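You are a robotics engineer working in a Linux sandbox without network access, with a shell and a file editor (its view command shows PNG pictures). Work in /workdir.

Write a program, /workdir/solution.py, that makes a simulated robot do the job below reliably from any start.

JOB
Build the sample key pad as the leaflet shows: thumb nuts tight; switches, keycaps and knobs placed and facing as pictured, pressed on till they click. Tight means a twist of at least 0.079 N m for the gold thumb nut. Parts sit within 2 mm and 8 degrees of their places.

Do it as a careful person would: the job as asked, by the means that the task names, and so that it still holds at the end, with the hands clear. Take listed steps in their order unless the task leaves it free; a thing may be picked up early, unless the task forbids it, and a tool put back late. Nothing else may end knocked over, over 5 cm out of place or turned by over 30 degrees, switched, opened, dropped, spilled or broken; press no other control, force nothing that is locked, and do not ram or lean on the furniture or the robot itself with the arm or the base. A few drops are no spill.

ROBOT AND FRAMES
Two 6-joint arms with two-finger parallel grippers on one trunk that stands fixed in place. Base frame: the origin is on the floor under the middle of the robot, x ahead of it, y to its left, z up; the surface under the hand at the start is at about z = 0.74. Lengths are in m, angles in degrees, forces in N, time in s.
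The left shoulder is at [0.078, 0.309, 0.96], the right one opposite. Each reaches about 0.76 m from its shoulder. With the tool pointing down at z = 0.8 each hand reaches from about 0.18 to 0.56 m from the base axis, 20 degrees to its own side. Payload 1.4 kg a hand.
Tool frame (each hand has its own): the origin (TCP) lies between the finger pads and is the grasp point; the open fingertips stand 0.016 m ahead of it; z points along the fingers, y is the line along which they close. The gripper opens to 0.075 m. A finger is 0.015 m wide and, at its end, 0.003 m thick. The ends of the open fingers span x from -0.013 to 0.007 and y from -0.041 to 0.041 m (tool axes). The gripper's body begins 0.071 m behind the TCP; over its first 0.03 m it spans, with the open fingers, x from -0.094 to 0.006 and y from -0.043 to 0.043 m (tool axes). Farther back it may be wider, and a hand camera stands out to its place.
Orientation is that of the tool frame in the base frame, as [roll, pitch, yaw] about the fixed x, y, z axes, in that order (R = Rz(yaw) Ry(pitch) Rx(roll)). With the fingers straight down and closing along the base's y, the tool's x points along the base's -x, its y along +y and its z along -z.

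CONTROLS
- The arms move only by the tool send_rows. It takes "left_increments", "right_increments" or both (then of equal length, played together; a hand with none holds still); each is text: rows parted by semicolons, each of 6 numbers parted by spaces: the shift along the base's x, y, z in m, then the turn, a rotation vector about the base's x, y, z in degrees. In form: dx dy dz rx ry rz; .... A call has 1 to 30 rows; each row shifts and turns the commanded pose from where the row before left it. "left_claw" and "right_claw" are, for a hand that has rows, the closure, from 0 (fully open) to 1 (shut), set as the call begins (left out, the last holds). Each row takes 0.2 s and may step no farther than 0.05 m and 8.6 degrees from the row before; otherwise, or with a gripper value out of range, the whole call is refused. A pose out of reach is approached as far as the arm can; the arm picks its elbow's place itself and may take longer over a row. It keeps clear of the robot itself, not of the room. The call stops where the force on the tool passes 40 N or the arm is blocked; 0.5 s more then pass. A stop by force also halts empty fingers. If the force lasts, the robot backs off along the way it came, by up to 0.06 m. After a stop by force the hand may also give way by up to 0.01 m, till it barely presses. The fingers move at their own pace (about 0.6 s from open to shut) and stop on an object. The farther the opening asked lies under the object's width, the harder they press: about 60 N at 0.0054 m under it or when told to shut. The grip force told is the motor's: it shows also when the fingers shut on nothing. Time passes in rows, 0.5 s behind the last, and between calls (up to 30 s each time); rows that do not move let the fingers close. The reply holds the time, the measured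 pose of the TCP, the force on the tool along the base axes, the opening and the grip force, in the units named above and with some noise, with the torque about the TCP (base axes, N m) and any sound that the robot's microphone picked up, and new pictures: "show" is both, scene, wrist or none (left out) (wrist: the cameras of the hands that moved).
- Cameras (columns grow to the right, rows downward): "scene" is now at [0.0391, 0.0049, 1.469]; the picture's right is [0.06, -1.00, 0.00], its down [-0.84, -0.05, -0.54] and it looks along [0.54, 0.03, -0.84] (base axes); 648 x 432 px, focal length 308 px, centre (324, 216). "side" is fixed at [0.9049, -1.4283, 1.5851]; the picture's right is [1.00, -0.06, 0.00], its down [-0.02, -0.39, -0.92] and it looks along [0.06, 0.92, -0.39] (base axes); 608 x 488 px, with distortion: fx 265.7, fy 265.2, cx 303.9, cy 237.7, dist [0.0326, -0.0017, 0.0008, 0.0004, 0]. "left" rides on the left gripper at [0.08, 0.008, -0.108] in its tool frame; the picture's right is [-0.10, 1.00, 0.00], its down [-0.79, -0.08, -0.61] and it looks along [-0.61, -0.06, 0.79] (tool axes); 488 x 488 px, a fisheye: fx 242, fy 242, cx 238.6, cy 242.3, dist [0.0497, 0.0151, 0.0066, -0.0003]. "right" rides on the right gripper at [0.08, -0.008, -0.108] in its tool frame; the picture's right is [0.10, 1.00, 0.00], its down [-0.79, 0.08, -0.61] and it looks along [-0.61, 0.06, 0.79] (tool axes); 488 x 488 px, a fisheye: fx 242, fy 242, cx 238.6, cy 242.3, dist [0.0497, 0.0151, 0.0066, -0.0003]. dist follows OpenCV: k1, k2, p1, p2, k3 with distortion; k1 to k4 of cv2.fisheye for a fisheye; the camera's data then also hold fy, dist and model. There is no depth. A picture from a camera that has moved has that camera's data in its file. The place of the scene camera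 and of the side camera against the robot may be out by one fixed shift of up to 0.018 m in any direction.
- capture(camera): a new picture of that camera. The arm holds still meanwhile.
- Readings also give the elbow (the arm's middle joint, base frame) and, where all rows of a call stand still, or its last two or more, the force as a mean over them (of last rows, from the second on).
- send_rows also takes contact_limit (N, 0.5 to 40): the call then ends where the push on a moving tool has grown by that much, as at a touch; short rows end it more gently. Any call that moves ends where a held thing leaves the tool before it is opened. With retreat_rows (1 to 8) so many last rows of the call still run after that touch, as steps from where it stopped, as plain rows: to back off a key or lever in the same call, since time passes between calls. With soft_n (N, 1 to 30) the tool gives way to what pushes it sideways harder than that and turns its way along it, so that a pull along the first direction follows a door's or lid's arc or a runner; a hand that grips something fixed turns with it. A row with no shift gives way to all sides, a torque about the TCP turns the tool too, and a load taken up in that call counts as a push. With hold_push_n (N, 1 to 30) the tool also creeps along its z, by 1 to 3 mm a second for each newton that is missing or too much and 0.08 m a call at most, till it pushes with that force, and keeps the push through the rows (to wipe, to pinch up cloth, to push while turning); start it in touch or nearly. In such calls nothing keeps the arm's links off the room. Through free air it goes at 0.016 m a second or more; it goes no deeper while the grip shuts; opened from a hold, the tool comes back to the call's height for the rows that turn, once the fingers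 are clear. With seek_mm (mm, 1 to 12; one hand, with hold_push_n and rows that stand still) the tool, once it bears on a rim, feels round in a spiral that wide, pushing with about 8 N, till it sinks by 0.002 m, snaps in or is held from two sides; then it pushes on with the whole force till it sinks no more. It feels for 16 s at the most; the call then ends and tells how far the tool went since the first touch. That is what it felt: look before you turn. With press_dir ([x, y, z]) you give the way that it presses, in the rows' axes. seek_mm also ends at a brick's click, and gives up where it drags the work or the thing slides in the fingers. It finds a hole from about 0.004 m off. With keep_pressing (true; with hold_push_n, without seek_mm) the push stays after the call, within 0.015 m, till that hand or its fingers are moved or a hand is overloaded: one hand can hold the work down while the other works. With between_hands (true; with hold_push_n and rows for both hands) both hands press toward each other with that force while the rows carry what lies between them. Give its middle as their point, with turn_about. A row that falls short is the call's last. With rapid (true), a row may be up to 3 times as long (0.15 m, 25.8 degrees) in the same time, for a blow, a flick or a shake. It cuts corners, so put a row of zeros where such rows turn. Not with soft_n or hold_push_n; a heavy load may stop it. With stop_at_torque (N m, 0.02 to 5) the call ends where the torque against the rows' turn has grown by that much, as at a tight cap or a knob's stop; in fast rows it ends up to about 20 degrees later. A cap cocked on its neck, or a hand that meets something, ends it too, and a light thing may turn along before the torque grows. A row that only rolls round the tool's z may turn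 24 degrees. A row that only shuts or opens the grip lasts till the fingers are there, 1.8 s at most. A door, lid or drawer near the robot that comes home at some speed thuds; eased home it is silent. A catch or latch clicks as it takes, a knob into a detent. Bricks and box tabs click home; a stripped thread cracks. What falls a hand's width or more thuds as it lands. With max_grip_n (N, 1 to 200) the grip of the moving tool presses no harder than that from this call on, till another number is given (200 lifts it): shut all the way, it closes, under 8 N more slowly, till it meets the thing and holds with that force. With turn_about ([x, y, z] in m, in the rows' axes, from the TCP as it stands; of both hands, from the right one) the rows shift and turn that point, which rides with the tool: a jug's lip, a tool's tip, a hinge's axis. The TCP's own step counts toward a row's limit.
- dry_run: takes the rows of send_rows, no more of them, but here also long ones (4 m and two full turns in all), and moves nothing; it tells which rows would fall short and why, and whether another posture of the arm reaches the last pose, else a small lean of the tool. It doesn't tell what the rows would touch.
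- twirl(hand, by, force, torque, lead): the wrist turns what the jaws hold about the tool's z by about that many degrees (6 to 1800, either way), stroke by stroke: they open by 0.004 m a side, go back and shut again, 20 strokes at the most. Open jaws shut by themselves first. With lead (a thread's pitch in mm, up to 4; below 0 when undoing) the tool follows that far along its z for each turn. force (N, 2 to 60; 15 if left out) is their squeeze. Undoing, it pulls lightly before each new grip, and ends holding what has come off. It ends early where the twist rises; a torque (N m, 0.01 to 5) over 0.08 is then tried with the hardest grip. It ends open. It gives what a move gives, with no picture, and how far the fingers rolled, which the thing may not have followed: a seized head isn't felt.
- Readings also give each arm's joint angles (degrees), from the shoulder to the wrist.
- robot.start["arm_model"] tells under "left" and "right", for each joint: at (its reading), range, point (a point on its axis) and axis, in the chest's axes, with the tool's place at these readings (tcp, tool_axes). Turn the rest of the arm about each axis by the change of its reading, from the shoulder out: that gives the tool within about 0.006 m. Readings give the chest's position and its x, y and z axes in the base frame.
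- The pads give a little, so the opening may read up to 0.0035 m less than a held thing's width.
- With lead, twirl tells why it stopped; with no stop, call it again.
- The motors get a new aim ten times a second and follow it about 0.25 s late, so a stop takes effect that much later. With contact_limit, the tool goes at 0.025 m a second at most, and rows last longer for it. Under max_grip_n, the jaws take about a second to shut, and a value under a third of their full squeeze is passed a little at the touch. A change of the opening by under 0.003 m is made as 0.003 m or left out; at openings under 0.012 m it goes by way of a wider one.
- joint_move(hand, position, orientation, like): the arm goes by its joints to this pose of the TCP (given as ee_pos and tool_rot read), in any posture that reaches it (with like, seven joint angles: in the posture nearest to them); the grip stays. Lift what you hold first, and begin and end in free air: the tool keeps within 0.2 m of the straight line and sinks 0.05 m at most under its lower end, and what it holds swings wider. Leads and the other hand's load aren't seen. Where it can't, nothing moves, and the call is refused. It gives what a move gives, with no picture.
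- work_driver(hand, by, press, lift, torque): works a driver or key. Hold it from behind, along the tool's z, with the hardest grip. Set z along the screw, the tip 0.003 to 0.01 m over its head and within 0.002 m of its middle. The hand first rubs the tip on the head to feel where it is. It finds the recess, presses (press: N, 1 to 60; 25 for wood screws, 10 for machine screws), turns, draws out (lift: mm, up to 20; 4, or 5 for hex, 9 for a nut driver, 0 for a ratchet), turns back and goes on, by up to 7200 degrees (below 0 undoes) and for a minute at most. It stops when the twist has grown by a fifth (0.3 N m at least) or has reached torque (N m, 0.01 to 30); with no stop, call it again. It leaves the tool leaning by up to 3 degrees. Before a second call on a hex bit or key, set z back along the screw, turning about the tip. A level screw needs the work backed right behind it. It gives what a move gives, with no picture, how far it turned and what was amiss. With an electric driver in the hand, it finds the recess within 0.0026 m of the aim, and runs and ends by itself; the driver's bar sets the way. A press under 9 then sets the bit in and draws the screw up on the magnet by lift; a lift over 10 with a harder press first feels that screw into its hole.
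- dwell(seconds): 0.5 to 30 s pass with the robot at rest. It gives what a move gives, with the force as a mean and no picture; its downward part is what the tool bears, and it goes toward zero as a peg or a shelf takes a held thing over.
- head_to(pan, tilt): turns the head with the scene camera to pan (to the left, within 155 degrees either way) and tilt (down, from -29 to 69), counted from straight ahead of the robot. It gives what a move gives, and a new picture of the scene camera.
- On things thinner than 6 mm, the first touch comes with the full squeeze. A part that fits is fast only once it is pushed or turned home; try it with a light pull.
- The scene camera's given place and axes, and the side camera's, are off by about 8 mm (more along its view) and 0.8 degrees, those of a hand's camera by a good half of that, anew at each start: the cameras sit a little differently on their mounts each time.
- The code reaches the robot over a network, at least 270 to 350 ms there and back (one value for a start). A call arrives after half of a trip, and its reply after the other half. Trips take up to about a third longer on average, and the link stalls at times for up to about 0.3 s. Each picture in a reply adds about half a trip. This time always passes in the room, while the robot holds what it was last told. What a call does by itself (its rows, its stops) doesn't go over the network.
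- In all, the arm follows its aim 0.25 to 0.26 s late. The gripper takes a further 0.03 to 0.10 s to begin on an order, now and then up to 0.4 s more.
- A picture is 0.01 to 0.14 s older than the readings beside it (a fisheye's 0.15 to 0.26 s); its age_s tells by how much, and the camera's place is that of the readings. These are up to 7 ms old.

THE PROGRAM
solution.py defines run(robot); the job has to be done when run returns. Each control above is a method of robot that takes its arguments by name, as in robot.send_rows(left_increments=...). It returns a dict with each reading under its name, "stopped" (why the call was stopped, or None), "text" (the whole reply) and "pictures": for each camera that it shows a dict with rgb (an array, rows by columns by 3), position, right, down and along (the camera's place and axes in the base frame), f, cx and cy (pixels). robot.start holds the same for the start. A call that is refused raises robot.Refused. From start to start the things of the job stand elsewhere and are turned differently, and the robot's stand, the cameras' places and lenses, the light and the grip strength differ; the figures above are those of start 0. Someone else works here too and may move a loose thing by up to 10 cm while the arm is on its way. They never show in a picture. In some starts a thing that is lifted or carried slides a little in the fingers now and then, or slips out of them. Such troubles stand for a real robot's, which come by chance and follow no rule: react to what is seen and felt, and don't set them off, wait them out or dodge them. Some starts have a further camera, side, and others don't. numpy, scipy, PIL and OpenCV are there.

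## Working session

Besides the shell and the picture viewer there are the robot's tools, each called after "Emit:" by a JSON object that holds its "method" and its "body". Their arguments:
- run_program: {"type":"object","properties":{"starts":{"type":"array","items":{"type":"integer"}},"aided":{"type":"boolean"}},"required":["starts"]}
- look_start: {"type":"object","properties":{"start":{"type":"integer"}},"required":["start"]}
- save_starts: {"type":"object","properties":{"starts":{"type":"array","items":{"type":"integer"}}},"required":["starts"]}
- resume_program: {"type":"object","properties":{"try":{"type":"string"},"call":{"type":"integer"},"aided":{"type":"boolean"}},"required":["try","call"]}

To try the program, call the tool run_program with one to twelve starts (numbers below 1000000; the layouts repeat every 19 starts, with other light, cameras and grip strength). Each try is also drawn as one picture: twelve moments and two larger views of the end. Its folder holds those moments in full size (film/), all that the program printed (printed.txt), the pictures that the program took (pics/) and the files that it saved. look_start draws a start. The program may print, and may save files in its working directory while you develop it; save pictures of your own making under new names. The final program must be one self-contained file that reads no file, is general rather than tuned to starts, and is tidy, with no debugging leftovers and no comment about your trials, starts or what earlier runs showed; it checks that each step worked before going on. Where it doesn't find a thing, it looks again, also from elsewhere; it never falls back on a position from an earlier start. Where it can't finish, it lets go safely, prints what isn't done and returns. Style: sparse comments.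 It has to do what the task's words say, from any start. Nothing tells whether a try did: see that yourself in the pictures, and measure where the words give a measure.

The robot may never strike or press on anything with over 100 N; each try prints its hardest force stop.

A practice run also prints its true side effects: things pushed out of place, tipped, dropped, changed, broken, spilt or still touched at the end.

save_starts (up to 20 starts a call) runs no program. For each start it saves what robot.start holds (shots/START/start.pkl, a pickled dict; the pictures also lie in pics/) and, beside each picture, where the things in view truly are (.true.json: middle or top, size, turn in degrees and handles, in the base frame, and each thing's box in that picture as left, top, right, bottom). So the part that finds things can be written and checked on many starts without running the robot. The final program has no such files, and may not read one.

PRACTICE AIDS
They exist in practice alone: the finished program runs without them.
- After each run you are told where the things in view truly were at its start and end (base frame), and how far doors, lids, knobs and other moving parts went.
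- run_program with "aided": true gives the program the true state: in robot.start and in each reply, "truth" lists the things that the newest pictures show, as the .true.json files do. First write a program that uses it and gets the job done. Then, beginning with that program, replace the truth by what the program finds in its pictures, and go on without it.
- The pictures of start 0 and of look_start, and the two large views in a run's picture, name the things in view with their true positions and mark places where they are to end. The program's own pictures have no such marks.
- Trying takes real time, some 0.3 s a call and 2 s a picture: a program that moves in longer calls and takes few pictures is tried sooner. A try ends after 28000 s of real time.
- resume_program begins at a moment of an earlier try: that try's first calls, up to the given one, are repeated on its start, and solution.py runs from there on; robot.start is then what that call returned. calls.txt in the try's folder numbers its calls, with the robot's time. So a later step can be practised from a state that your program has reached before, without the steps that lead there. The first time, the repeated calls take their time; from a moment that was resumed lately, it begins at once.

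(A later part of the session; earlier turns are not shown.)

View /workdir/runs/075_start277/film.png

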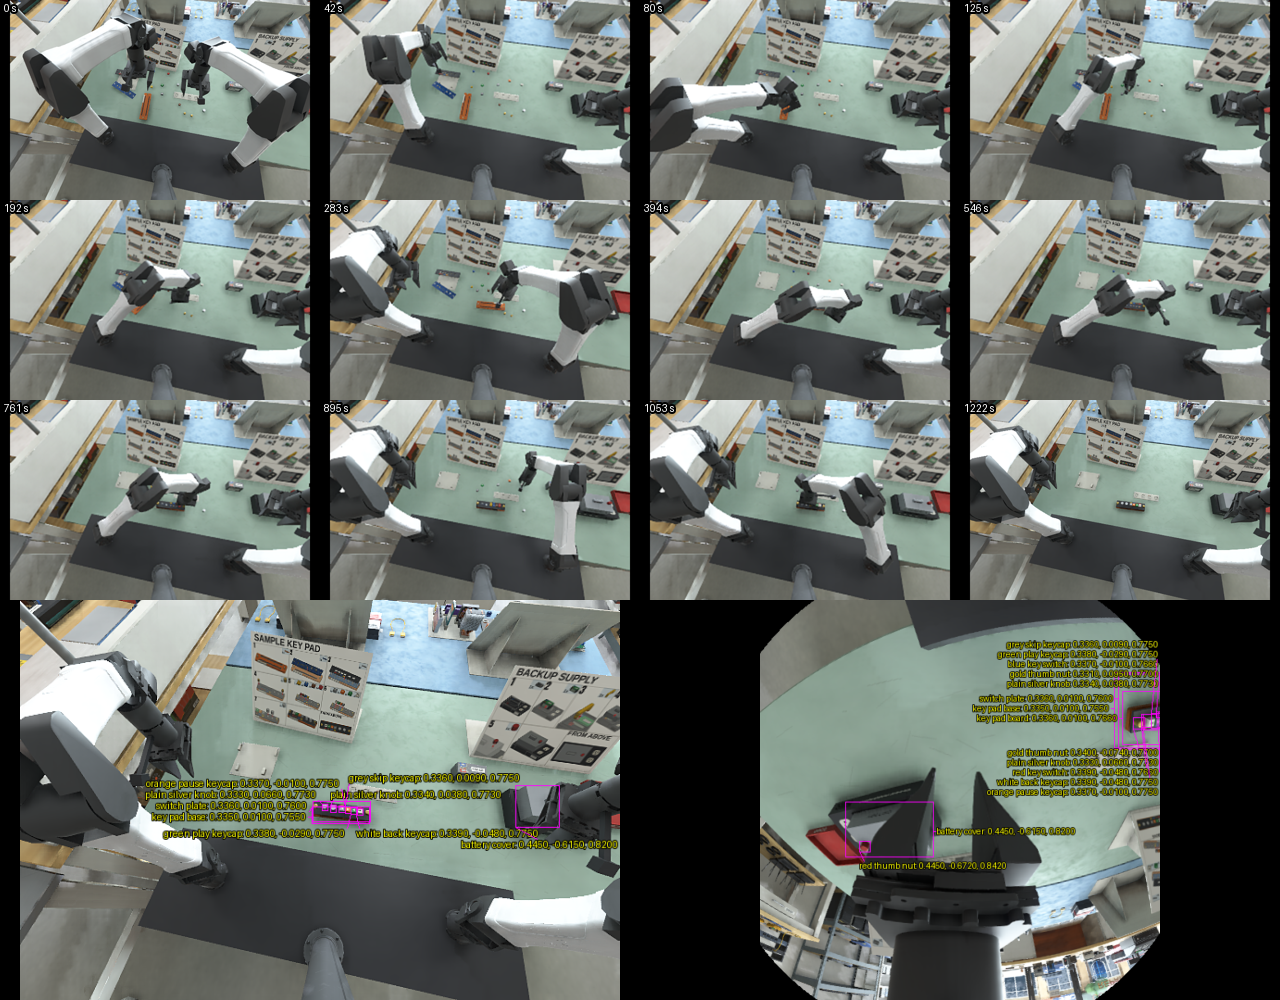

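Emit:
{"method": "run_program", "body": {"starts": [279,280,281,282,283,284,285,286,287]}}

```text
start 279: the program ran to its end; ended at 1152 s after 530 calls; force stops 0; side effects: none; picture: runs/076_start279/film.png
truly, at the start (base frame, m): key pad base middle [0.397, 0.143, 0.755], turned -177.0 degrees; key pad board middle [0.407, 0.39, 0.753], turned -139.0 degrees; switch plate middle [0.53, 0.31, 0.758], turned -90.0 degrees; gold thumb nut middle [0.486, -0.049, 0.747], turned 120.0 degrees; plain silver knob middle [0.461, -0.258, 0.748], turned 8.0 degrees; gold thumb nut middle [0.534, 0.096, 0.747], turned -128.0 degrees; plain silver knob middle [0.604, 0.001, 0.748], turned -37.0 degrees; red key switch middle [0.625, 0.096, 0.748], turned 57.0 degrees; brown key switch middle [0.478, 0.074, 0.748], turned 77.0 degrees; blue key switch middle [0.394, -0.272, 0.748], turned -165.0 degrees; yellow key switch middle [0.506, -0.151, 0.748], turned -128.0 degrees; white back keycap middle [0.56, -0.233, 0.745], turned -123.0 degrees; green play keycap middle [0.495, -0.099, 0.745], turned -50.0 degrees; orange pause keycap middle [0.559, -0.094, 0.745], turned 8.0 degrees; grey skip keycap middle [0.627, -0.151, 0.745], turned -61.0 degrees; battery cover middle [0.445, -0.665, 0.82], turned -90.0 degrees
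truly, at the end (base frame, m): key pad base middle [0.306, 0.007, 0.755], turned 89.0 degrees; key pad board middle [0.306, 0.006, 0.766], turned 89.0 degrees; switch plate middle [0.306, 0.006, 0.76], turned 89.0 degrees; gold thumb nut middle [0.305, -0.078, 0.77], turned 124.0 degrees; plain silver knob middle [0.307, 0.062, 0.773], turned 104.0 degrees; gold thumb nut middle [0.307, 0.092, 0.77], turned 175.0 degrees; plain silver knob middle [0.307, 0.034, 0.773], turned 23.0 degrees; red key switch middle [0.305, -0.052, 0.766], turned -91.0 degrees; brown key switch middle [0.306, -0.033, 0.766], turned 89.0 degrees; blue key switch middle [0.306, -0.014, 0.766], turned -91.0 degrees; yellow key switch middle [0.306, 0.005, 0.766], turned -2.0 degrees; white back keycap middle [0.305, -0.052, 0.775], turned 88.0 degrees; green play keycap middle [0.306, -0.033, 0.775], turned 87.0 degrees; orange pause keycap middle [0.306, -0.014, 0.775], turned 88.0 degrees; grey skip keycap middle [0.306, 0.005, 0.775], turned 88.0 degrees; battery cover middle [0.445, -0.665, 0.82], turned -90.0 degrees

start 280: the program ran to its end; ended at 1373 s after 638 calls; force stops 0; side effects: none; picture: runs/076_start280/film.png
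truly, at the start (base frame, m): key pad base middle [0.593, 0.207, 0.755], turned 99.0 degrees; key pad board middle [0.336, 0.285, 0.75], turned 92.0 degrees; switch plate middle [0.49, 0.439, 0.746], turned -89.0 degrees; gold thumb nut middle [0.531, 0.178, 0.747], turned 84.0 degrees; plain silver knob middle [0.573, -0.056, 0.748], turned -16.0 degrees; gold thumb nut middle [0.515, -0.076, 0.747], turned -107.0 degrees; plain silver knob middle [0.495, 0.276, 0.748], turned 179.0 degrees; red key switch middle [0.585, 0.058, 0.748], turned -159.0 degrees; brown key switch middle [0.379, -0.014, 0.748], turned -79.0 degrees; blue key switch middle [0.306, 0.161, 0.748], turned 7.0 degrees; yellow key switch middle [0.424, 0.295, 0.748], turned -22.0 degrees; white back keycap middle [0.429, 0.203, 0.745], turned -143.0 degrees; green play keycap middle [0.3, 0.0, 0.745], turned 118.0 degrees; orange pause keycap middle [0.504, 0.312, 0.745], turned 86.0 degrees; grey skip keycap middle [0.5, 0.075, 0.745], turned -160.0 degrees; battery cover middle [0.445, -0.515, 0.82], turned -90.0 degrees
truly, at the end (base frame, m): key pad base middle [0.318, -0.002, 0.755], turned -95.0 degrees; key pad board middle [0.317, -0.001, 0.766], turned -95.0 degrees; switch plate middle [0.318, -0.001, 0.76], turned -95.0 degrees; gold thumb nut middle [0.325, 0.083, 0.77], turned 85.0 degrees; plain silver knob middle [0.315, -0.029, 0.773], turned 2.0 degrees; gold thumb nut middle [0.31, -0.086, 0.77], turned -103.0 degrees; plain silver knob middle [0.312, -0.057, 0.773], turned 157.0 degrees; yellow key switch middle [0.318, 0.0, 0.766], turned -96.0 degrees; white back keycap middle [0.323, 0.057, 0.775], turned -95.0 degrees; green play keycap middle [0.321, 0.038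, 0.775], turned -95.0 degrees; orange pause keycap middle [0.319, 0.019, 0.775], turned -95.0 degrees; grey skip keycap middle [0.318, 0.0, 0.775], turned -96.0 degrees; battery cover middle [0.445, -0.515, 0.82], turned -90.0 degrees; red thumb nut middle [0.445, -0.572, 0.842], turned -90.0 degrees; small backup supply middle [0.445, -0.545, 0.791], turned -90.0 degrees; corroded grey battery middle [0.56, -0.31, 0.766], turned -90.0 degrees
Trouble: the plate does not go over the studs
Trouble: the plate does not go over the studs

start 281: the program ran to its end; ended at 1282 s after 605 calls; force stops 0; side effects: none; picture: runs/076_start281/film.png
truly, at the start (base frame, m): key pad base middle [0.48, 0.035, 0.755], turned -90.0 degrees; key pad board middle [0.353, 0.051, 0.75], turned -86.0 degrees; switch plate middle [0.498, 0.27, 0.753], turned -89.0 degrees; gold thumb nut middle [0.604, 0.081, 0.747], turned 94.0 degrees; plain silver knob middle [0.548, -0.137, 0.748], turned -4.0 degrees; gold thumb nut middle [0.253, -0.211, 0.747], turned 141.0 degrees; plain silver knob middle [0.5, -0.226, 0.748], turned -9.0 degrees; red key switch middle [0.567, -0.352, 0.748], turned 100.0 degrees; brown key switch middle [0.294, 0.057, 0.748], turned 110.0 degrees; blue key switch middle [0.466, -0.159, 0.748], turned -19.0 degrees; yellow key switch middle [0.597, -0.228, 0.748], turned -96.0 degrees; white back keycap middle [0.586, 0.036, 0.745], turned -116.0 degrees; green play keycap middle [0.428, -0.029, 0.745], turned 22.0 degrees; orange pause keycap middle [0.419, 0.09, 0.745], turned 137.0 degrees; grey skip keycap middle [0.629, -0.005, 0.745], turned -140.0 degrees; corroded grey battery middle [0.56, -0.51, 0.766], turned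 -90.0 degrees
truly, at the end (base frame, m): key pad base middle [0.332, 0.002, 0.755], turned -101.0 degrees; key pad board middle [0.332, 0.002, 0.766], turned -101.0 degrees; switch plate middle [0.332, 0.003, 0.76], turned -102.0 degrees; gold thumb nut middle [0.349, 0.086, 0.77], turned 147.0 degrees; plain silver knob middle [0.326, -0.025, 0.773], turned 151.0 degrees; gold thumb nut middle [0.315, -0.081, 0.77], turned -115.0 degrees; plain silver knob middle [0.321, -0.053, 0.773], turned 62.0 degrees; red key switch middle [0.344, 0.059, 0.766], turned -102.0 degrees; yellow key switch middle [0.332, 0.003, 0.766], turned 78.0 degrees; white back keycap middle [0.344, 0.059, 0.775], turned -102.0 degrees; green play keycap middle [0.34, 0.041, 0.775], turned -102.0 degrees; orange pause keycap middle [0.336, 0.022, 0.775], turned 78.0 degrees; grey skip keycap middle [0.332, 0.003, 0.775], turned -101.0 degrees; corroded grey battery middle [0.56, -0.51, 0.766], turned -90.0 degrees; battery cover middle [0.445, -0.715, 0.82], turned -90.0 degrees; red thumb nut middle [0.445, -0.772, 0.842], turned -90.0 degrees

start 282: the program ran to its end; ended at 1181 s after 537 calls; force stops 0; side effects: none; picture: runs/076_start282/film.png
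truly, at the start (base frame, m): key pad base middle [0.318, 0.028, 0.755], turned -74.0 degrees; key pad board middle [0.381, 0.377, 0.76], turned 36.0 degrees; switch plate middle [0.53, 0.36, 0.758], turned -90.0 degrees; gold thumb nut middle [0.539, 0.147, 0.747], turned 29.0 degrees; plain silver knob middle [0.439, 0.085, 0.748], turned -115.0 degrees; gold thumb nut middle [0.466, 0.163, 0.747], turned -123.0 degrees; plain silver knob middle [0.533, 0.188, 0.748], turned 27.0 degrees; red key switch middle [0.48, 0.037, 0.748], turned 175.0 degrees; brown key switch middle [0.561, -0.092, 0.748], turned -39.0 degrees; blue key switch middle [0.506, -0.167, 0.748], turned -148.0 degrees; yellow key switch middle [0.334, 0.231, 0.748], turned -109.0 degrees; white back keycap middle [0.71, -0.06, 0.745], turned 137.0 degrees; green play keycap middle [0.582, -0.004, 0.745], turned -47.0 degrees; orange pause keycap middle [0.606, 0.169, 0.745], turned 100.0 degrees; grey skip keycap middle [0.436, -0.211, 0.745], turned -133.0 degrees; corroded grey battery middle [0.56, -0.41, 0.766], turned -90.0 degrees
truly, at the end (base frame, m): key pad base middle [0.326, 0.003, 0.755], turned -90.0 degrees; key pad board middle [0.326, 0.003, 0.766], turned -90.0 degrees; switch plate middle [0.326, 0.003, 0.76], turned -91.0 degrees; gold thumb nut middle [0.326, -0.082, 0.77], turned -13.0 degrees; plain silver knob middle [0.326, -0.025, 0.773], turned 161.0 degrees; gold thumb nut middle [0.327, 0.088, 0.77], turned -95.0 degrees; plain silver knob middle [0.326, -0.053, 0.773], turned -140.0 degrees; yellow key switch middle [0.326, 0.004, 0.766], turned 89.0 degrees; white back keycap middle [0.327, 0.061, 0.775], turned -90.0 degrees; green play keycap middle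 [0.327, 0.042, 0.775], turned -90.0 degrees; orange pause keycap middle [0.326, 0.023, 0.775], turned -90.0 degrees; grey skip keycap middle [0.326, 0.004, 0.775], turned -91.0 degrees; battery cover middle [0.445, -0.615, 0.82], turned -90.0 degrees; red thumb nut middle [0.445, -0.672, 0.842], turned -90.0 degrees; small backup supply middle [0.445, -0.645, 0.791], turned -90.0 degrees; corroded grey battery middle [0.56, -0.41, 0.766], turned -90.0 degrees

start 283: the program ran to its end; ended at 1170 s after 550 calls; force stops 0; side effects: none; picture: runs/076_start283/film.png
truly, at the start (base frame, m): key pad base middle [0.41, 0.171, 0.755], turned 77.0 degrees; key pad board middle [0.656, 0.364, 0.75], turned -82.0 degrees; switch plate middle [0.558, 0.298, 0.756], turned -89.0 degrees; gold thumb nut middle [0.367, 0.022, 0.747], turned -169.0 degrees; plain silver knob middle [0.537, -0.315, 0.748], turned -76.0 degrees; gold thumb nut middle [0.618, 0.14, 0.747], turned -107.0 degrees; plain silver knob middle [0.628, 0.052, 0.748], turned -100.0 degrees; blue key switch middle [0.326, 0.094, 0.748], turned 65.0 degrees; white back keycap middle [0.308, 0.002, 0.745], turned -83.0 degrees; green play keycap middle [0.37, -0.076, 0.745], turned -26.0 degrees; orange pause keycap middle [0.501, -0.007, 0.745], turned -62.0 degrees; grey skip keycap middle [0.676, -0.258, 0.745], turned -34.0 degrees
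truly, at the end (base frame, m): key pad base middle [0.376, 0.05, 0.755], turned -91.0 degrees; key pad board middle [0.376, 0.051, 0.766], turned -91.0 degrees; switch plate middle [0.376, 0.051, 0.76], turned -91.0 degrees; gold thumb nut middle [0.378, 0.135, 0.77], turned -138.0 degrees; plain silver knob middle [0.375, -0.005, 0.773], turned -32.0 degrees; gold thumb nut middle [0.375, -0.035, 0.77], turned -69.0 degrees; plain silver knob middle [0.375, 0.023, 0.773], turned 151.0 degrees; blue key switch middle [0.376, 0.071, 0.766], turned 88.0 degrees; yellow key switch middle [0.376, 0.052, 0.766], turned -1.0 degrees; white back keycap middle [0.377, 0.109, 0.775], turned -91.0 degrees; green play keycap middle [0.377, 0.09, 0.775], turned -91.0 degrees; orange pause keycap middle [0.376, 0.071, 0.775], turned 89.0 degrees; grey skip keycap middle [0.376, 0.052, 0.775], turned -91.0 degrees; battery cover middle [0.495, -0.665, 0.82], turned -90.0 degrees; red thumb nut middle [0.495, -0.722, 0.842], turned -90.0 degrees; corroded grey battery middle [0.61, -0.46, 0.766], turned -90.0 degrees

start 284: the program ran to its end; ended at 1206 s after 548 calls; force stops 0; side effects: none; picture: runs/076_start284/film.png
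truly, at the start (base frame, m): key pad base middle [0.305, 0.241, 0.755], turned -46.0 degrees; key pad board middle [0.342, 0.038, 0.75], turned -152.0 degrees; switch plate middle [0.488, 0.266, 0.752], turned -86.0 degrees; gold thumb nut middle [0.489, 0.076, 0.747], turned -26.0 degrees; plain silver knob middle [0.373, -0.119, 0.748], turned -146.0 degrees; gold thumb nut middle [0.289, -0.073, 0.747], turned 110.0 degrees; plain silver knob middle [0.293, -0.219, 0.748], turned 144.0 degrees; red key switch middle [0.496, -0.021, 0.748], turned -132.0 degrees; blue key switch middle [0.541, -0.22, 0.748], turned -1.0 degrees; yellow key switch middle [0.465, -0.056, 0.748], turned -75.0 degrees; white back keycap middle [0.583, -0.17, 0.745], turned -106.0 degrees; green play keycap middle [0.619, -0.254, 0.745], turned -42.0 degrees; orange pause keycap middle [0.368, -0.229, 0.745], turned 167.0 degrees; grey skip keycap middle [0.553, -0.297, 0.745], turned -142.0 degrees; battery cover middle [0.445, -0.715, 0.82], turned -90.0 degrees; corroded grey battery middle [0.56, -0.51, 0.766], turned -90.0 degrees
truly, at the end (base frame, m): key pad base middle [0.319, -0.006, 0.755], turned -75.0 degrees; key pad board middle [0.319, -0.006, 0.766], turned -75.0 degrees; switch plate middle [0.319, -0.005, 0.76], turned -76.0 degrees; gold thumb nut middle [0.341, -0.088, 0.77], turned -25.0 degrees; plain silver knob middle [0.326, -0.033, 0.773], turned -47.0 degrees; gold thumb nut middle [0.298, 0.076, 0.77], turned 152.0 degrees; plain silver knob middle [0.333, -0.06, 0.773], turned -134.0 degrees; red key switch middle [0.305, 0.051, 0.766], turned -166.0 degrees; brown key switch middle [0.309, 0.033, 0.766], turned -76.0 degrees; blue key switch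 middle [0.314, 0.014, 0.766], turned 14.0 degrees; yellow key switch middle [0.319, -0.004, 0.766], turned -76.0 degrees; white back keycap middle [0.305, 0.051, 0.775], turned -76.0 degrees; green play keycap middle [0.309, 0.033, 0.775], turned -75.0 degrees; orange pause keycap middle [0.314, 0.014, 0.775], turned -76.0 degrees; grey skip keycap middle [0.319, -0.004, 0.775], turned -76.0 degrees; corroded grey battery middle [0.56, -0.51, 0.766], turned -90.0 degrees

start 285: the program ran to its end; ended at 1214 s after 538 calls; force stops 0; side effects: none; picture: runs/076_start285/film.png
truly, at the start (base frame, m): key pad base middle [0.454, 0.014, 0.755], turned -9.0 degrees; key pad board middle [0.417, 0.297, 0.752], turned -115.0 degrees; switch plate middle [0.582, 0.289, 0.758], turned -89.0 degrees; gold thumb nut middle [0.418, -0.159, 0.747], turned 106.0 degrees; plain silver knob middle [0.54, -0.168, 0.748], turned -33.0 degrees; gold thumb nut middle [0.605, -0.203, 0.747], turned -24.0 degrees; plain silver knob middle [0.396, -0.222, 0.748], turned -45.0 degrees; red key switch middle [0.69, -0.264, 0.748], turned -80.0 degrees; brown key switch middle [0.584, -0.06, 0.748], turned 172.0 degrees; blue key switch middle [0.351, -0.207, 0.748], turned 69.0 degrees; yellow key switch middle [0.682, -0.153, 0.748], turned 113.0 degrees; white back keycap middle [0.667, 0.056, 0.745], turned 68.0 degrees; green play keycap middle [0.518, 0.192, 0.745], turned -55.0 degrees; orange pause keycap middle [0.607, 0.101, 0.745], turned -157.0 degrees; grey skip keycap middle [0.485, -0.274, 0.745], turned 59.0 degrees; battery cover middle [0.495, -0.665, 0.82], turned -90.0 degrees
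truly, at the end (base frame, m): key pad base middle [0.3, -0.005, 0.755], turned -91.0 degrees; key pad board middle [0.3, -0.004, 0.766], turned -91.0 degrees; switch plate middle [0.299, -0.005, 0.76], turned -91.0 degrees; gold thumb nut middle [0.301, 0.08, 0.77], turned -109.0 degrees; plain silver knob middle [0.299, -0.06, 0.773], turned 141.0 degrees; gold thumb nut middle [0.299, -0.09, 0.77], turned 96.0 degrees; plain silver knob middle [0.299, -0.032, 0.773], turned 35.0 degrees; blue key switch middle [0.3, 0.015, 0.766], turned 179.0 degrees; yellow key switch middle [0.299, -0.004, 0.766], turned 180.0 degrees; white back keycap middle [0.3, 0.053, 0.775], turned -91.0 degrees; green play keycap middle [0.3, 0.034, 0.775], turned -92.0 degrees; orange pause keycap middle [0.3, 0.015, 0.775], turned 89.0 degrees; grey skip keycap middle [0.299, -0.004, 0.775], turned -90.0 degrees; battery cover middle [0.495, -0.665, 0.82], turned -90.0 degrees; red thumb nut middle [0.495, -0.722, 0.842], turned -90.0 degrees; corroded grey battery middle [0.61, -0.46, 0.766], turned -90.0 degrees

start 286: the program ran to its end; ended at 1235 s after 557 calls; force stops 0; side effects: none; picture: runs/076_start286/film.png
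truly, at the start (base frame, m): key pad base middle [0.376, 0.066, 0.755], turned -3.0 degrees; key pad board middle [0.398, 0.402, 0.753], turned 88.0 degrees; switch plate middle [0.488, 0.346, 0.746], turned -92.0 degrees; gold thumb nut middle [0.504, 0.207, 0.747], turned 48.0 degrees; plain silver knob middle [0.533, -0.024, 0.748], turned -116.0 degrees; gold thumb nut middle [0.559, -0.092, 0.747], turned 26.0 degrees; plain silver knob middle [0.339, -0.196, 0.748], turned 109.0 degrees; red key switch middle [0.585, -0.186, 0.748], turned -145.0 degrees; blue key switch middle [0.533, 0.132, 0.748], turned 81.0 degrees; yellow key switch middle [0.444, 0.183, 0.748], turned 158.0 degrees; white back keycap middle [0.268, -0.198, 0.745], turned 121.0 degrees; green play keycap middle [0.405, 0.253, 0.745], turned 6.0 degrees; orange pause keycap middle [0.382, 0.195, 0.745], turned 136.0 degrees; grey skip keycap middle [0.36, -0.009, 0.745], turned -54.0 degrees
truly, at the end (base frame, m): key pad base middle [0.318, 0.001, 0.755], turned -94.0 degrees; key pad board middle [0.317, 0.001, 0.766], turned -94.0 degrees; switch plate middle [0.318, 0.001, 0.76], turned -94.0 degrees; gold thumb nut middle [0.323, 0.086, 0.77], turned 87.0 degrees; plain silver knob middle [0.314, -0.055, 0.773], turned 176.0 degrees; gold thumb nut middle [0.312, -0.084, 0.77], turned -141.0 degrees; plain silver knob middle [0.316, -0.027, 0.773], turned -171.0 degrees; yellow key switch middle [0.318, 0.002, 0.766], turned -3.0 degrees; white back keycap middle [0.321, 0.059, 0.775], turned -94.0 degrees; green play keycap middle [0.32, 0.04, 0.775], turned -93.0 degrees; orange pause keycap middle [0.319, 0.021, 0.775], turned 86.0 degrees; grey skip keycap middle [0.318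, 0.002, 0.775], turned -94.0 degrees; battery cover middle [0.445, -0.615, 0.82], turned -90.0 degrees; red thumb nut middle [0.445, -0.672, 0.842], turned -90.0 degrees; small backup supply middle [0.445, -0.645, 0.791], turned -90.0 degrees; corroded grey battery middle [0.56, -0.41, 0.766], turned -90.0 degrees
Trouble: the left arm was stopped on its way
Trouble: the left arm was stopped on its way
Trouble: the right arm was stopped on its way

start 287: the program ran to its end; ended at 1556 s after 723 calls; force stops 0; side effects: none; picture: runs/076_start287/film.png
truly, at the start (base frame, m): key pad base middle [0.49, 0.041, 0.755], turned -95.0 degrees; key pad board middle [0.358, 0.063, 0.755], turned 120.0 degrees; switch plate middle [0.533, 0.252, 0.758], turned -93.0 degrees; gold thumb nut middle [0.465, 0.166, 0.747], turned 82.0 degrees; plain silver knob middle [0.233, -0.081, 0.748], turned 71.0 degrees; gold thumb nut middle [0.551, 0.016, 0.747], turned 142.0 degrees; plain silver knob middle [0.582, -0.036, 0.748], turned 60.0 degrees; red key switch middle [0.56, -0.14, 0.748], turned 76.0 degrees; brown key switch middle [0.283, -0.228, 0.748], turned 21.0 degrees; blue key switch middle [0.254, -0.137, 0.748], turned 173.0 degrees; yellow key switch middle [0.569, -0.241, 0.748], turned -118.0 degrees; white back keycap middle [0.378, 0.091, 0.745], turned 129.0 degrees; green play keycap middle [0.325, -0.115, 0.745], turned -11.0 degrees; orange pause keycap middle [0.575, 0.085, 0.745], turned -74.0 degrees; grey skip keycap middle [0.411, 0.034, 0.745], turned 72.0 degrees
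truly, at the end (base frame, m): key pad base middle [0.321, -0.034, 0.755], turned -92.0 degrees; key pad board middle [0.321, -0.034, 0.766], turned -92.0 degrees; switch plate middle [0.321, -0.033, 0.76], turned -93.0 degrees; gold thumb nut middle [0.325, 0.051, 0.77], turned -165.0 degrees; plain silver knob middle [0.32, -0.062, 0.773], turned 20.0 degrees; gold thumb nut middle [0.318, -0.119, 0.77], turned -124.0 degrees; plain silver knob middle [0.318, -0.089, 0.773], turned 148.0 degrees; red key switch middle [0.324, 0.025, 0.766], turned 178.0 degrees; brown key switch middle [0.323, 0.006, 0.766], turned -3.0 degrees; blue key switch middle [0.322, -0.013, 0.766], turned -92.0 degrees; yellow key switch middle [0.321, -0.032, 0.766], turned -93.0 degrees; white back keycap middle [0.324, 0.025, 0.775], turned -92.0 degrees; green play keycap middle [0.323, 0.006, 0.775], turned -92.0 degrees; orange pause keycap middle [0.322, -0.013, 0.775], turned 88.0 degrees; grey skip keycap middle [0.321, -0.032, 0.775], turned -92.0 degrees; corroded grey battery middle [0.56, -0.51, 0.766], turned -90.0 degrees
Trouble: something is in the way of the silver knob
```

```bash
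cd /workdir; cmp solution.py final_075.py && echo same; ls runs/076_start286; head -5 runs/076_start286/calls.txt | cut -c1-300; cat w1.py; grep -c . runs/076_start286/calls.txt; grep -n "joint_move" runs/076_start286/calls.txt | cut -c1-160; for s in 277 280 287; do echo == $s; grep -n joint_move runs/07[56]_start$s/calls.txt | cut -c1-120; done; grep -l "Not done" runs/07[56]_*/printed.txt
```

```text
same
calls.txt
film
film.png
pics
printed.txt
solution.py
1 3.8 s send_rows
2 6.0 s send_rows
3 6.4 s capture
4 6.9 s capture
5 9.4 s send_rows
import sys,os,cv2,numpy as np,json
run,a,b=sys.argv[1],int(sys.argv[2]),int(sys.argv[3]); step=int(sys.argv[4]) if len(sys.argv)>4 else 1
fs=sorted([f for f in os.listdir(f'runs/{run}/pics') if f.endswith('.png') and ('left' in f or 'right' in f)],key=lambda f:int(f.split('_')[0]))
fs=[f for f in fs if a<=int(f.split('_')[0])<=b][::step]
print(len(fs))
ims=[]
for f in fs[:42]:
    im=cv2.imread(f'runs/{run}/pics/{f}')[60:400,74:414][::-1,::-1]; im=cv2.resize(im,(240,240),interpolation=cv2.INTER_AREA)
    j=json.load(open(f'runs/{run}/pics/{f[:-4]}.json'))
    cv2.putText(im,f[:-4]+' %.2f %.2f %.2f'%tuple(j['position']),(2,12),0,.42,(0,255,255),1); ims.append(im)
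while len(ims)%7: ims.append(ims[0]*0)
cv2.imwrite('v/a.png',np.vstack([np.hstack(ims[i:i+7]) for i in range(0,len(ims),7)]))
557
72:72 141.9 s joint_move
92:92 175.4 s joint_move
475:475 1036.2 s joint_move
== 277
== 280
== 287
```

```bash
cd /workdir; for n in 72 92 475; do echo -n "call $n: captures before "; head -$n runs/076_start286/calls.txt | grep -c capture; done; ls runs/076_start286/pics | head -12; cat > x10.py <<'E'
import os,cv2,numpy as np,json
run='076_start286'
calls=[l.split() for l in open(f'runs/{run}/calls.txt')]
fs=sorted([f for f in os.listdir(f'runs/{run}/pics') if f.endswith('.png') and not f.startswith('000')],key=lambda f:int(f.split('_')[0]))
rows=[]
for n in (72,92,475):
    k=sum(c[3]=='capture' for c in calls[:n]); row=[]
    for f in fs[k-2:k+3]:
        im=cv2.imread(f'runs/{run}/pics/{f}')[::-1,::-1]; im=cv2.resize(im,(340,340),interpolation=cv2.INTER_AREA)
        cv2.putText(im,f[:-4],(2,14),0,.5,(0,255,255),1); row.append(im)
    rows.append(np.hstack(row))
cv2.imwrite('v/a.png',np.vstack(rows))
E
python3 x10.py
```

```text
call 72: captures before 40
call 92: captures before 50
call 475: captures before 166
000_left.json
000_left.png
000_right.json
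000_right.png
000_scene.json
000_scene.png
000_side.json
000_side.png
004_left.json
004_left.png
005_left.json
005_left.png
```

View /workdir/v/a.png

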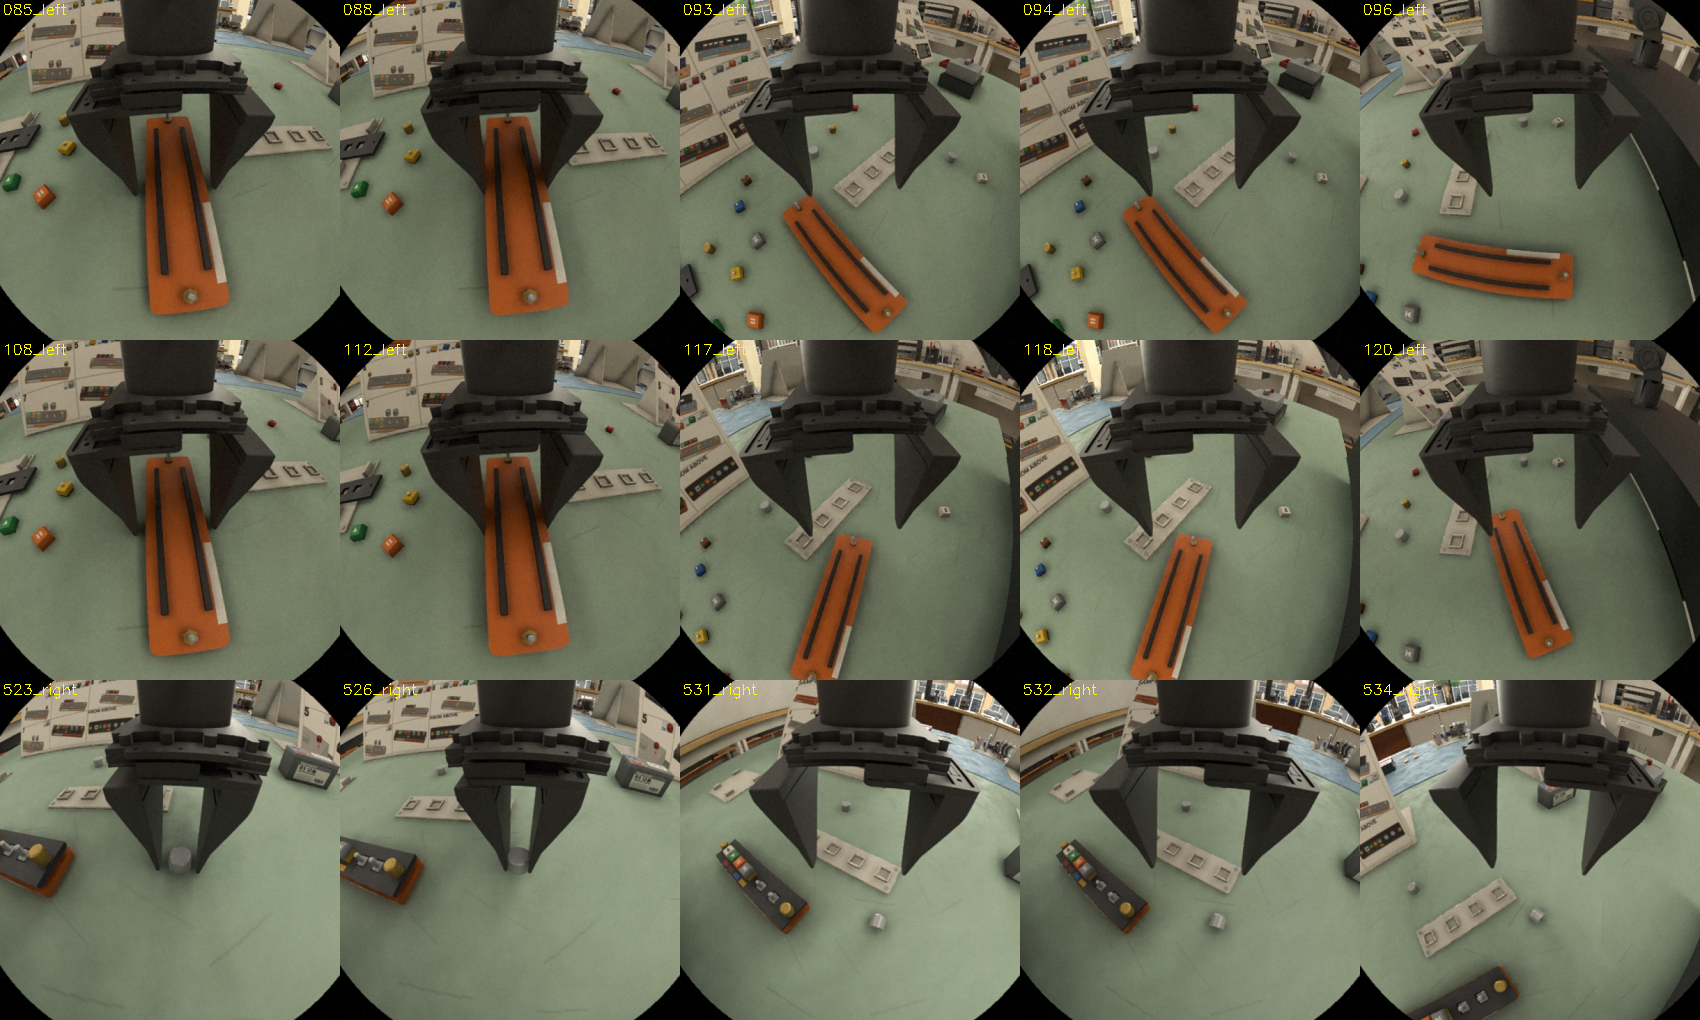

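```bash
cd /workdir; cat > x11.py <<'E'
import numpy as np
# base x,y,yaw; nuts; knobs; caps (white, green, orange, grey) with yaw - copied from the true end states
E={276:((.358,-.004,89),[(.357,-.089),(.359,.081)],[(.358,.025),(.359,.053)],[(.357,-.063,90),(.357,-.044,90),(.357,-.024,87),(.358,-.005,88)]),
277:((.335,.01,93),[(.34,-.074),(.331,.095)],[(.334,.038),(.333,.066)],[(.339,-.048,93),(.338,-.029,93),(.337,-.01,91),(.336,.009,93)]),
278:((.314,.003,-92),[(.317,.088),(.311,-.082)],[(.313,-.024),(.312,-.052)],[(.316,.062,-92),(.316,.043,-93),(.315,.024,-92),(.314,.005,-92)]),
279:((.306,.007,89),[(.305,-.078),(.307,.092)],[(.307,.034),(.307,.062)],[(.305,-.052,88),(.306,-.033,87),(.306,-.014,88),(.306,.005,88)]),
280:((.318,-.002,-95),[(.325,.083),(.31,-.086)],[(.315,-.029),(.312,-.057)],[(.323,.057,-95),(.321,.038,-95),(.319,.019,-95),(.318,0,-96)]),
281:((.332,.002,-101),[(.349,.086),(.315,-.081)],[(.326,-.025),(.321,-.053)],[(.344,.059,-102),(.34,.041,-102),(.336,.022,78),(.332,.003,-101)]),
282:((.326,.003,-90),[(.327,.088),(.326,-.082)],[(.326,-.025),(.326,-.053)],[(.327,.061,-90),(.327,.042,-90),(.326,.023,-90),(.326,.004,-91)]),
283:((.376,.05,-91),[(.378,.135),(.375,-.035)],[(.375,.023),(.375,-.005)],[(.377,.109,-91),(.377,.09,-91),(.376,.071,89),(.376,.052,-91)]),
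284:((.319,-.006,-75),[(.298,.076),(.341,-.088)],[(.326,-.033),(.333,-.06)],[(.305,.051,-76),(.309,.033,-75),(.314,.014,-76),(.319,-.004,-76)]),
285:((.3,-.005,-91),[(.301,.08),(.299,-.09)],[(.299,-.032),(.299,-.06)],[(.3,.053,-91),(.3,.034,-92),(.3,.015,89),(.299,-.004,-90)]),
286:((.318,.001,-94),[(.323,.086),(.312,-.084)],[(.316,-.027),(.314,-.055)],[(.321,.059,-94),(.32,.04,-93),(.319,.021,86),(.318,.002,-94)]),
287:((.321,-.034,-92),[(.325,.051),(.318,-.119)],[(.32,-.062),(.318,-.089)],[(.324,.025,-92),(.323,.006,-92),(.322,-.013,88),(.321,-.032,-92)])}
X=[-85,85,28,56]+[-58+19.05*k for k in range(4)]
for s,((x,y,a),n,k,c) in E.items():
    u=np.array([np.cos(np.radians(a)),np.sin(np.radians(a))])
    d=[np.linalg.norm((np.array(p[:2])-(x,y))*1e3-u*t) for p,t in zip(n+k+c,X)]
    t=[abs((p[2]-a+m/2)%m-m/2) for p,m in zip(c,(360,360,180,360))]
    print(s,'worst %.1f mm'%max(d),'%d deg'%max(t))
E
python3 x11.py; python3 - <<'E'
import os,json
for run in ('075_start277','076_start280','076_start287'):
    fs=sorted([f for f in os.listdir(f'runs/{run}/pics') if f.endswith('.json') and not f.startswith('000')],key=lambda f:int(f.split('_')[0]))
    print(run,len(fs),fs[-1])
E
python3 w1.py 076_start287 30 330 3; cp v/a.png v/b.png; python3 w1.py 076_start280 150 330 2; cp v/a.png v/c.png; python3 w1.py 075_start277 85 170 1
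```

```text
276 worst 1.1 mm 2 deg
277 worst 1.0 mm 2 deg
278 worst 1.3 mm 1 deg
279 worst 1.3 mm 2 deg
280 worst 1.4 mm 1 deg
281 worst 1.0 mm 1 deg
282 worst 1.0 mm 1 deg
283 worst 1.2 mm 0 deg
284 worst 1.4 mm 1 deg
285 worst 1.1 mm 1 deg
286 worst 1.1 mm 1 deg
287 worst 1.4 mm 0 deg
075_start277 192 608_right.json
076_start280 209 689_left.json
076_start287 252 774_right.json
30
18
35
```

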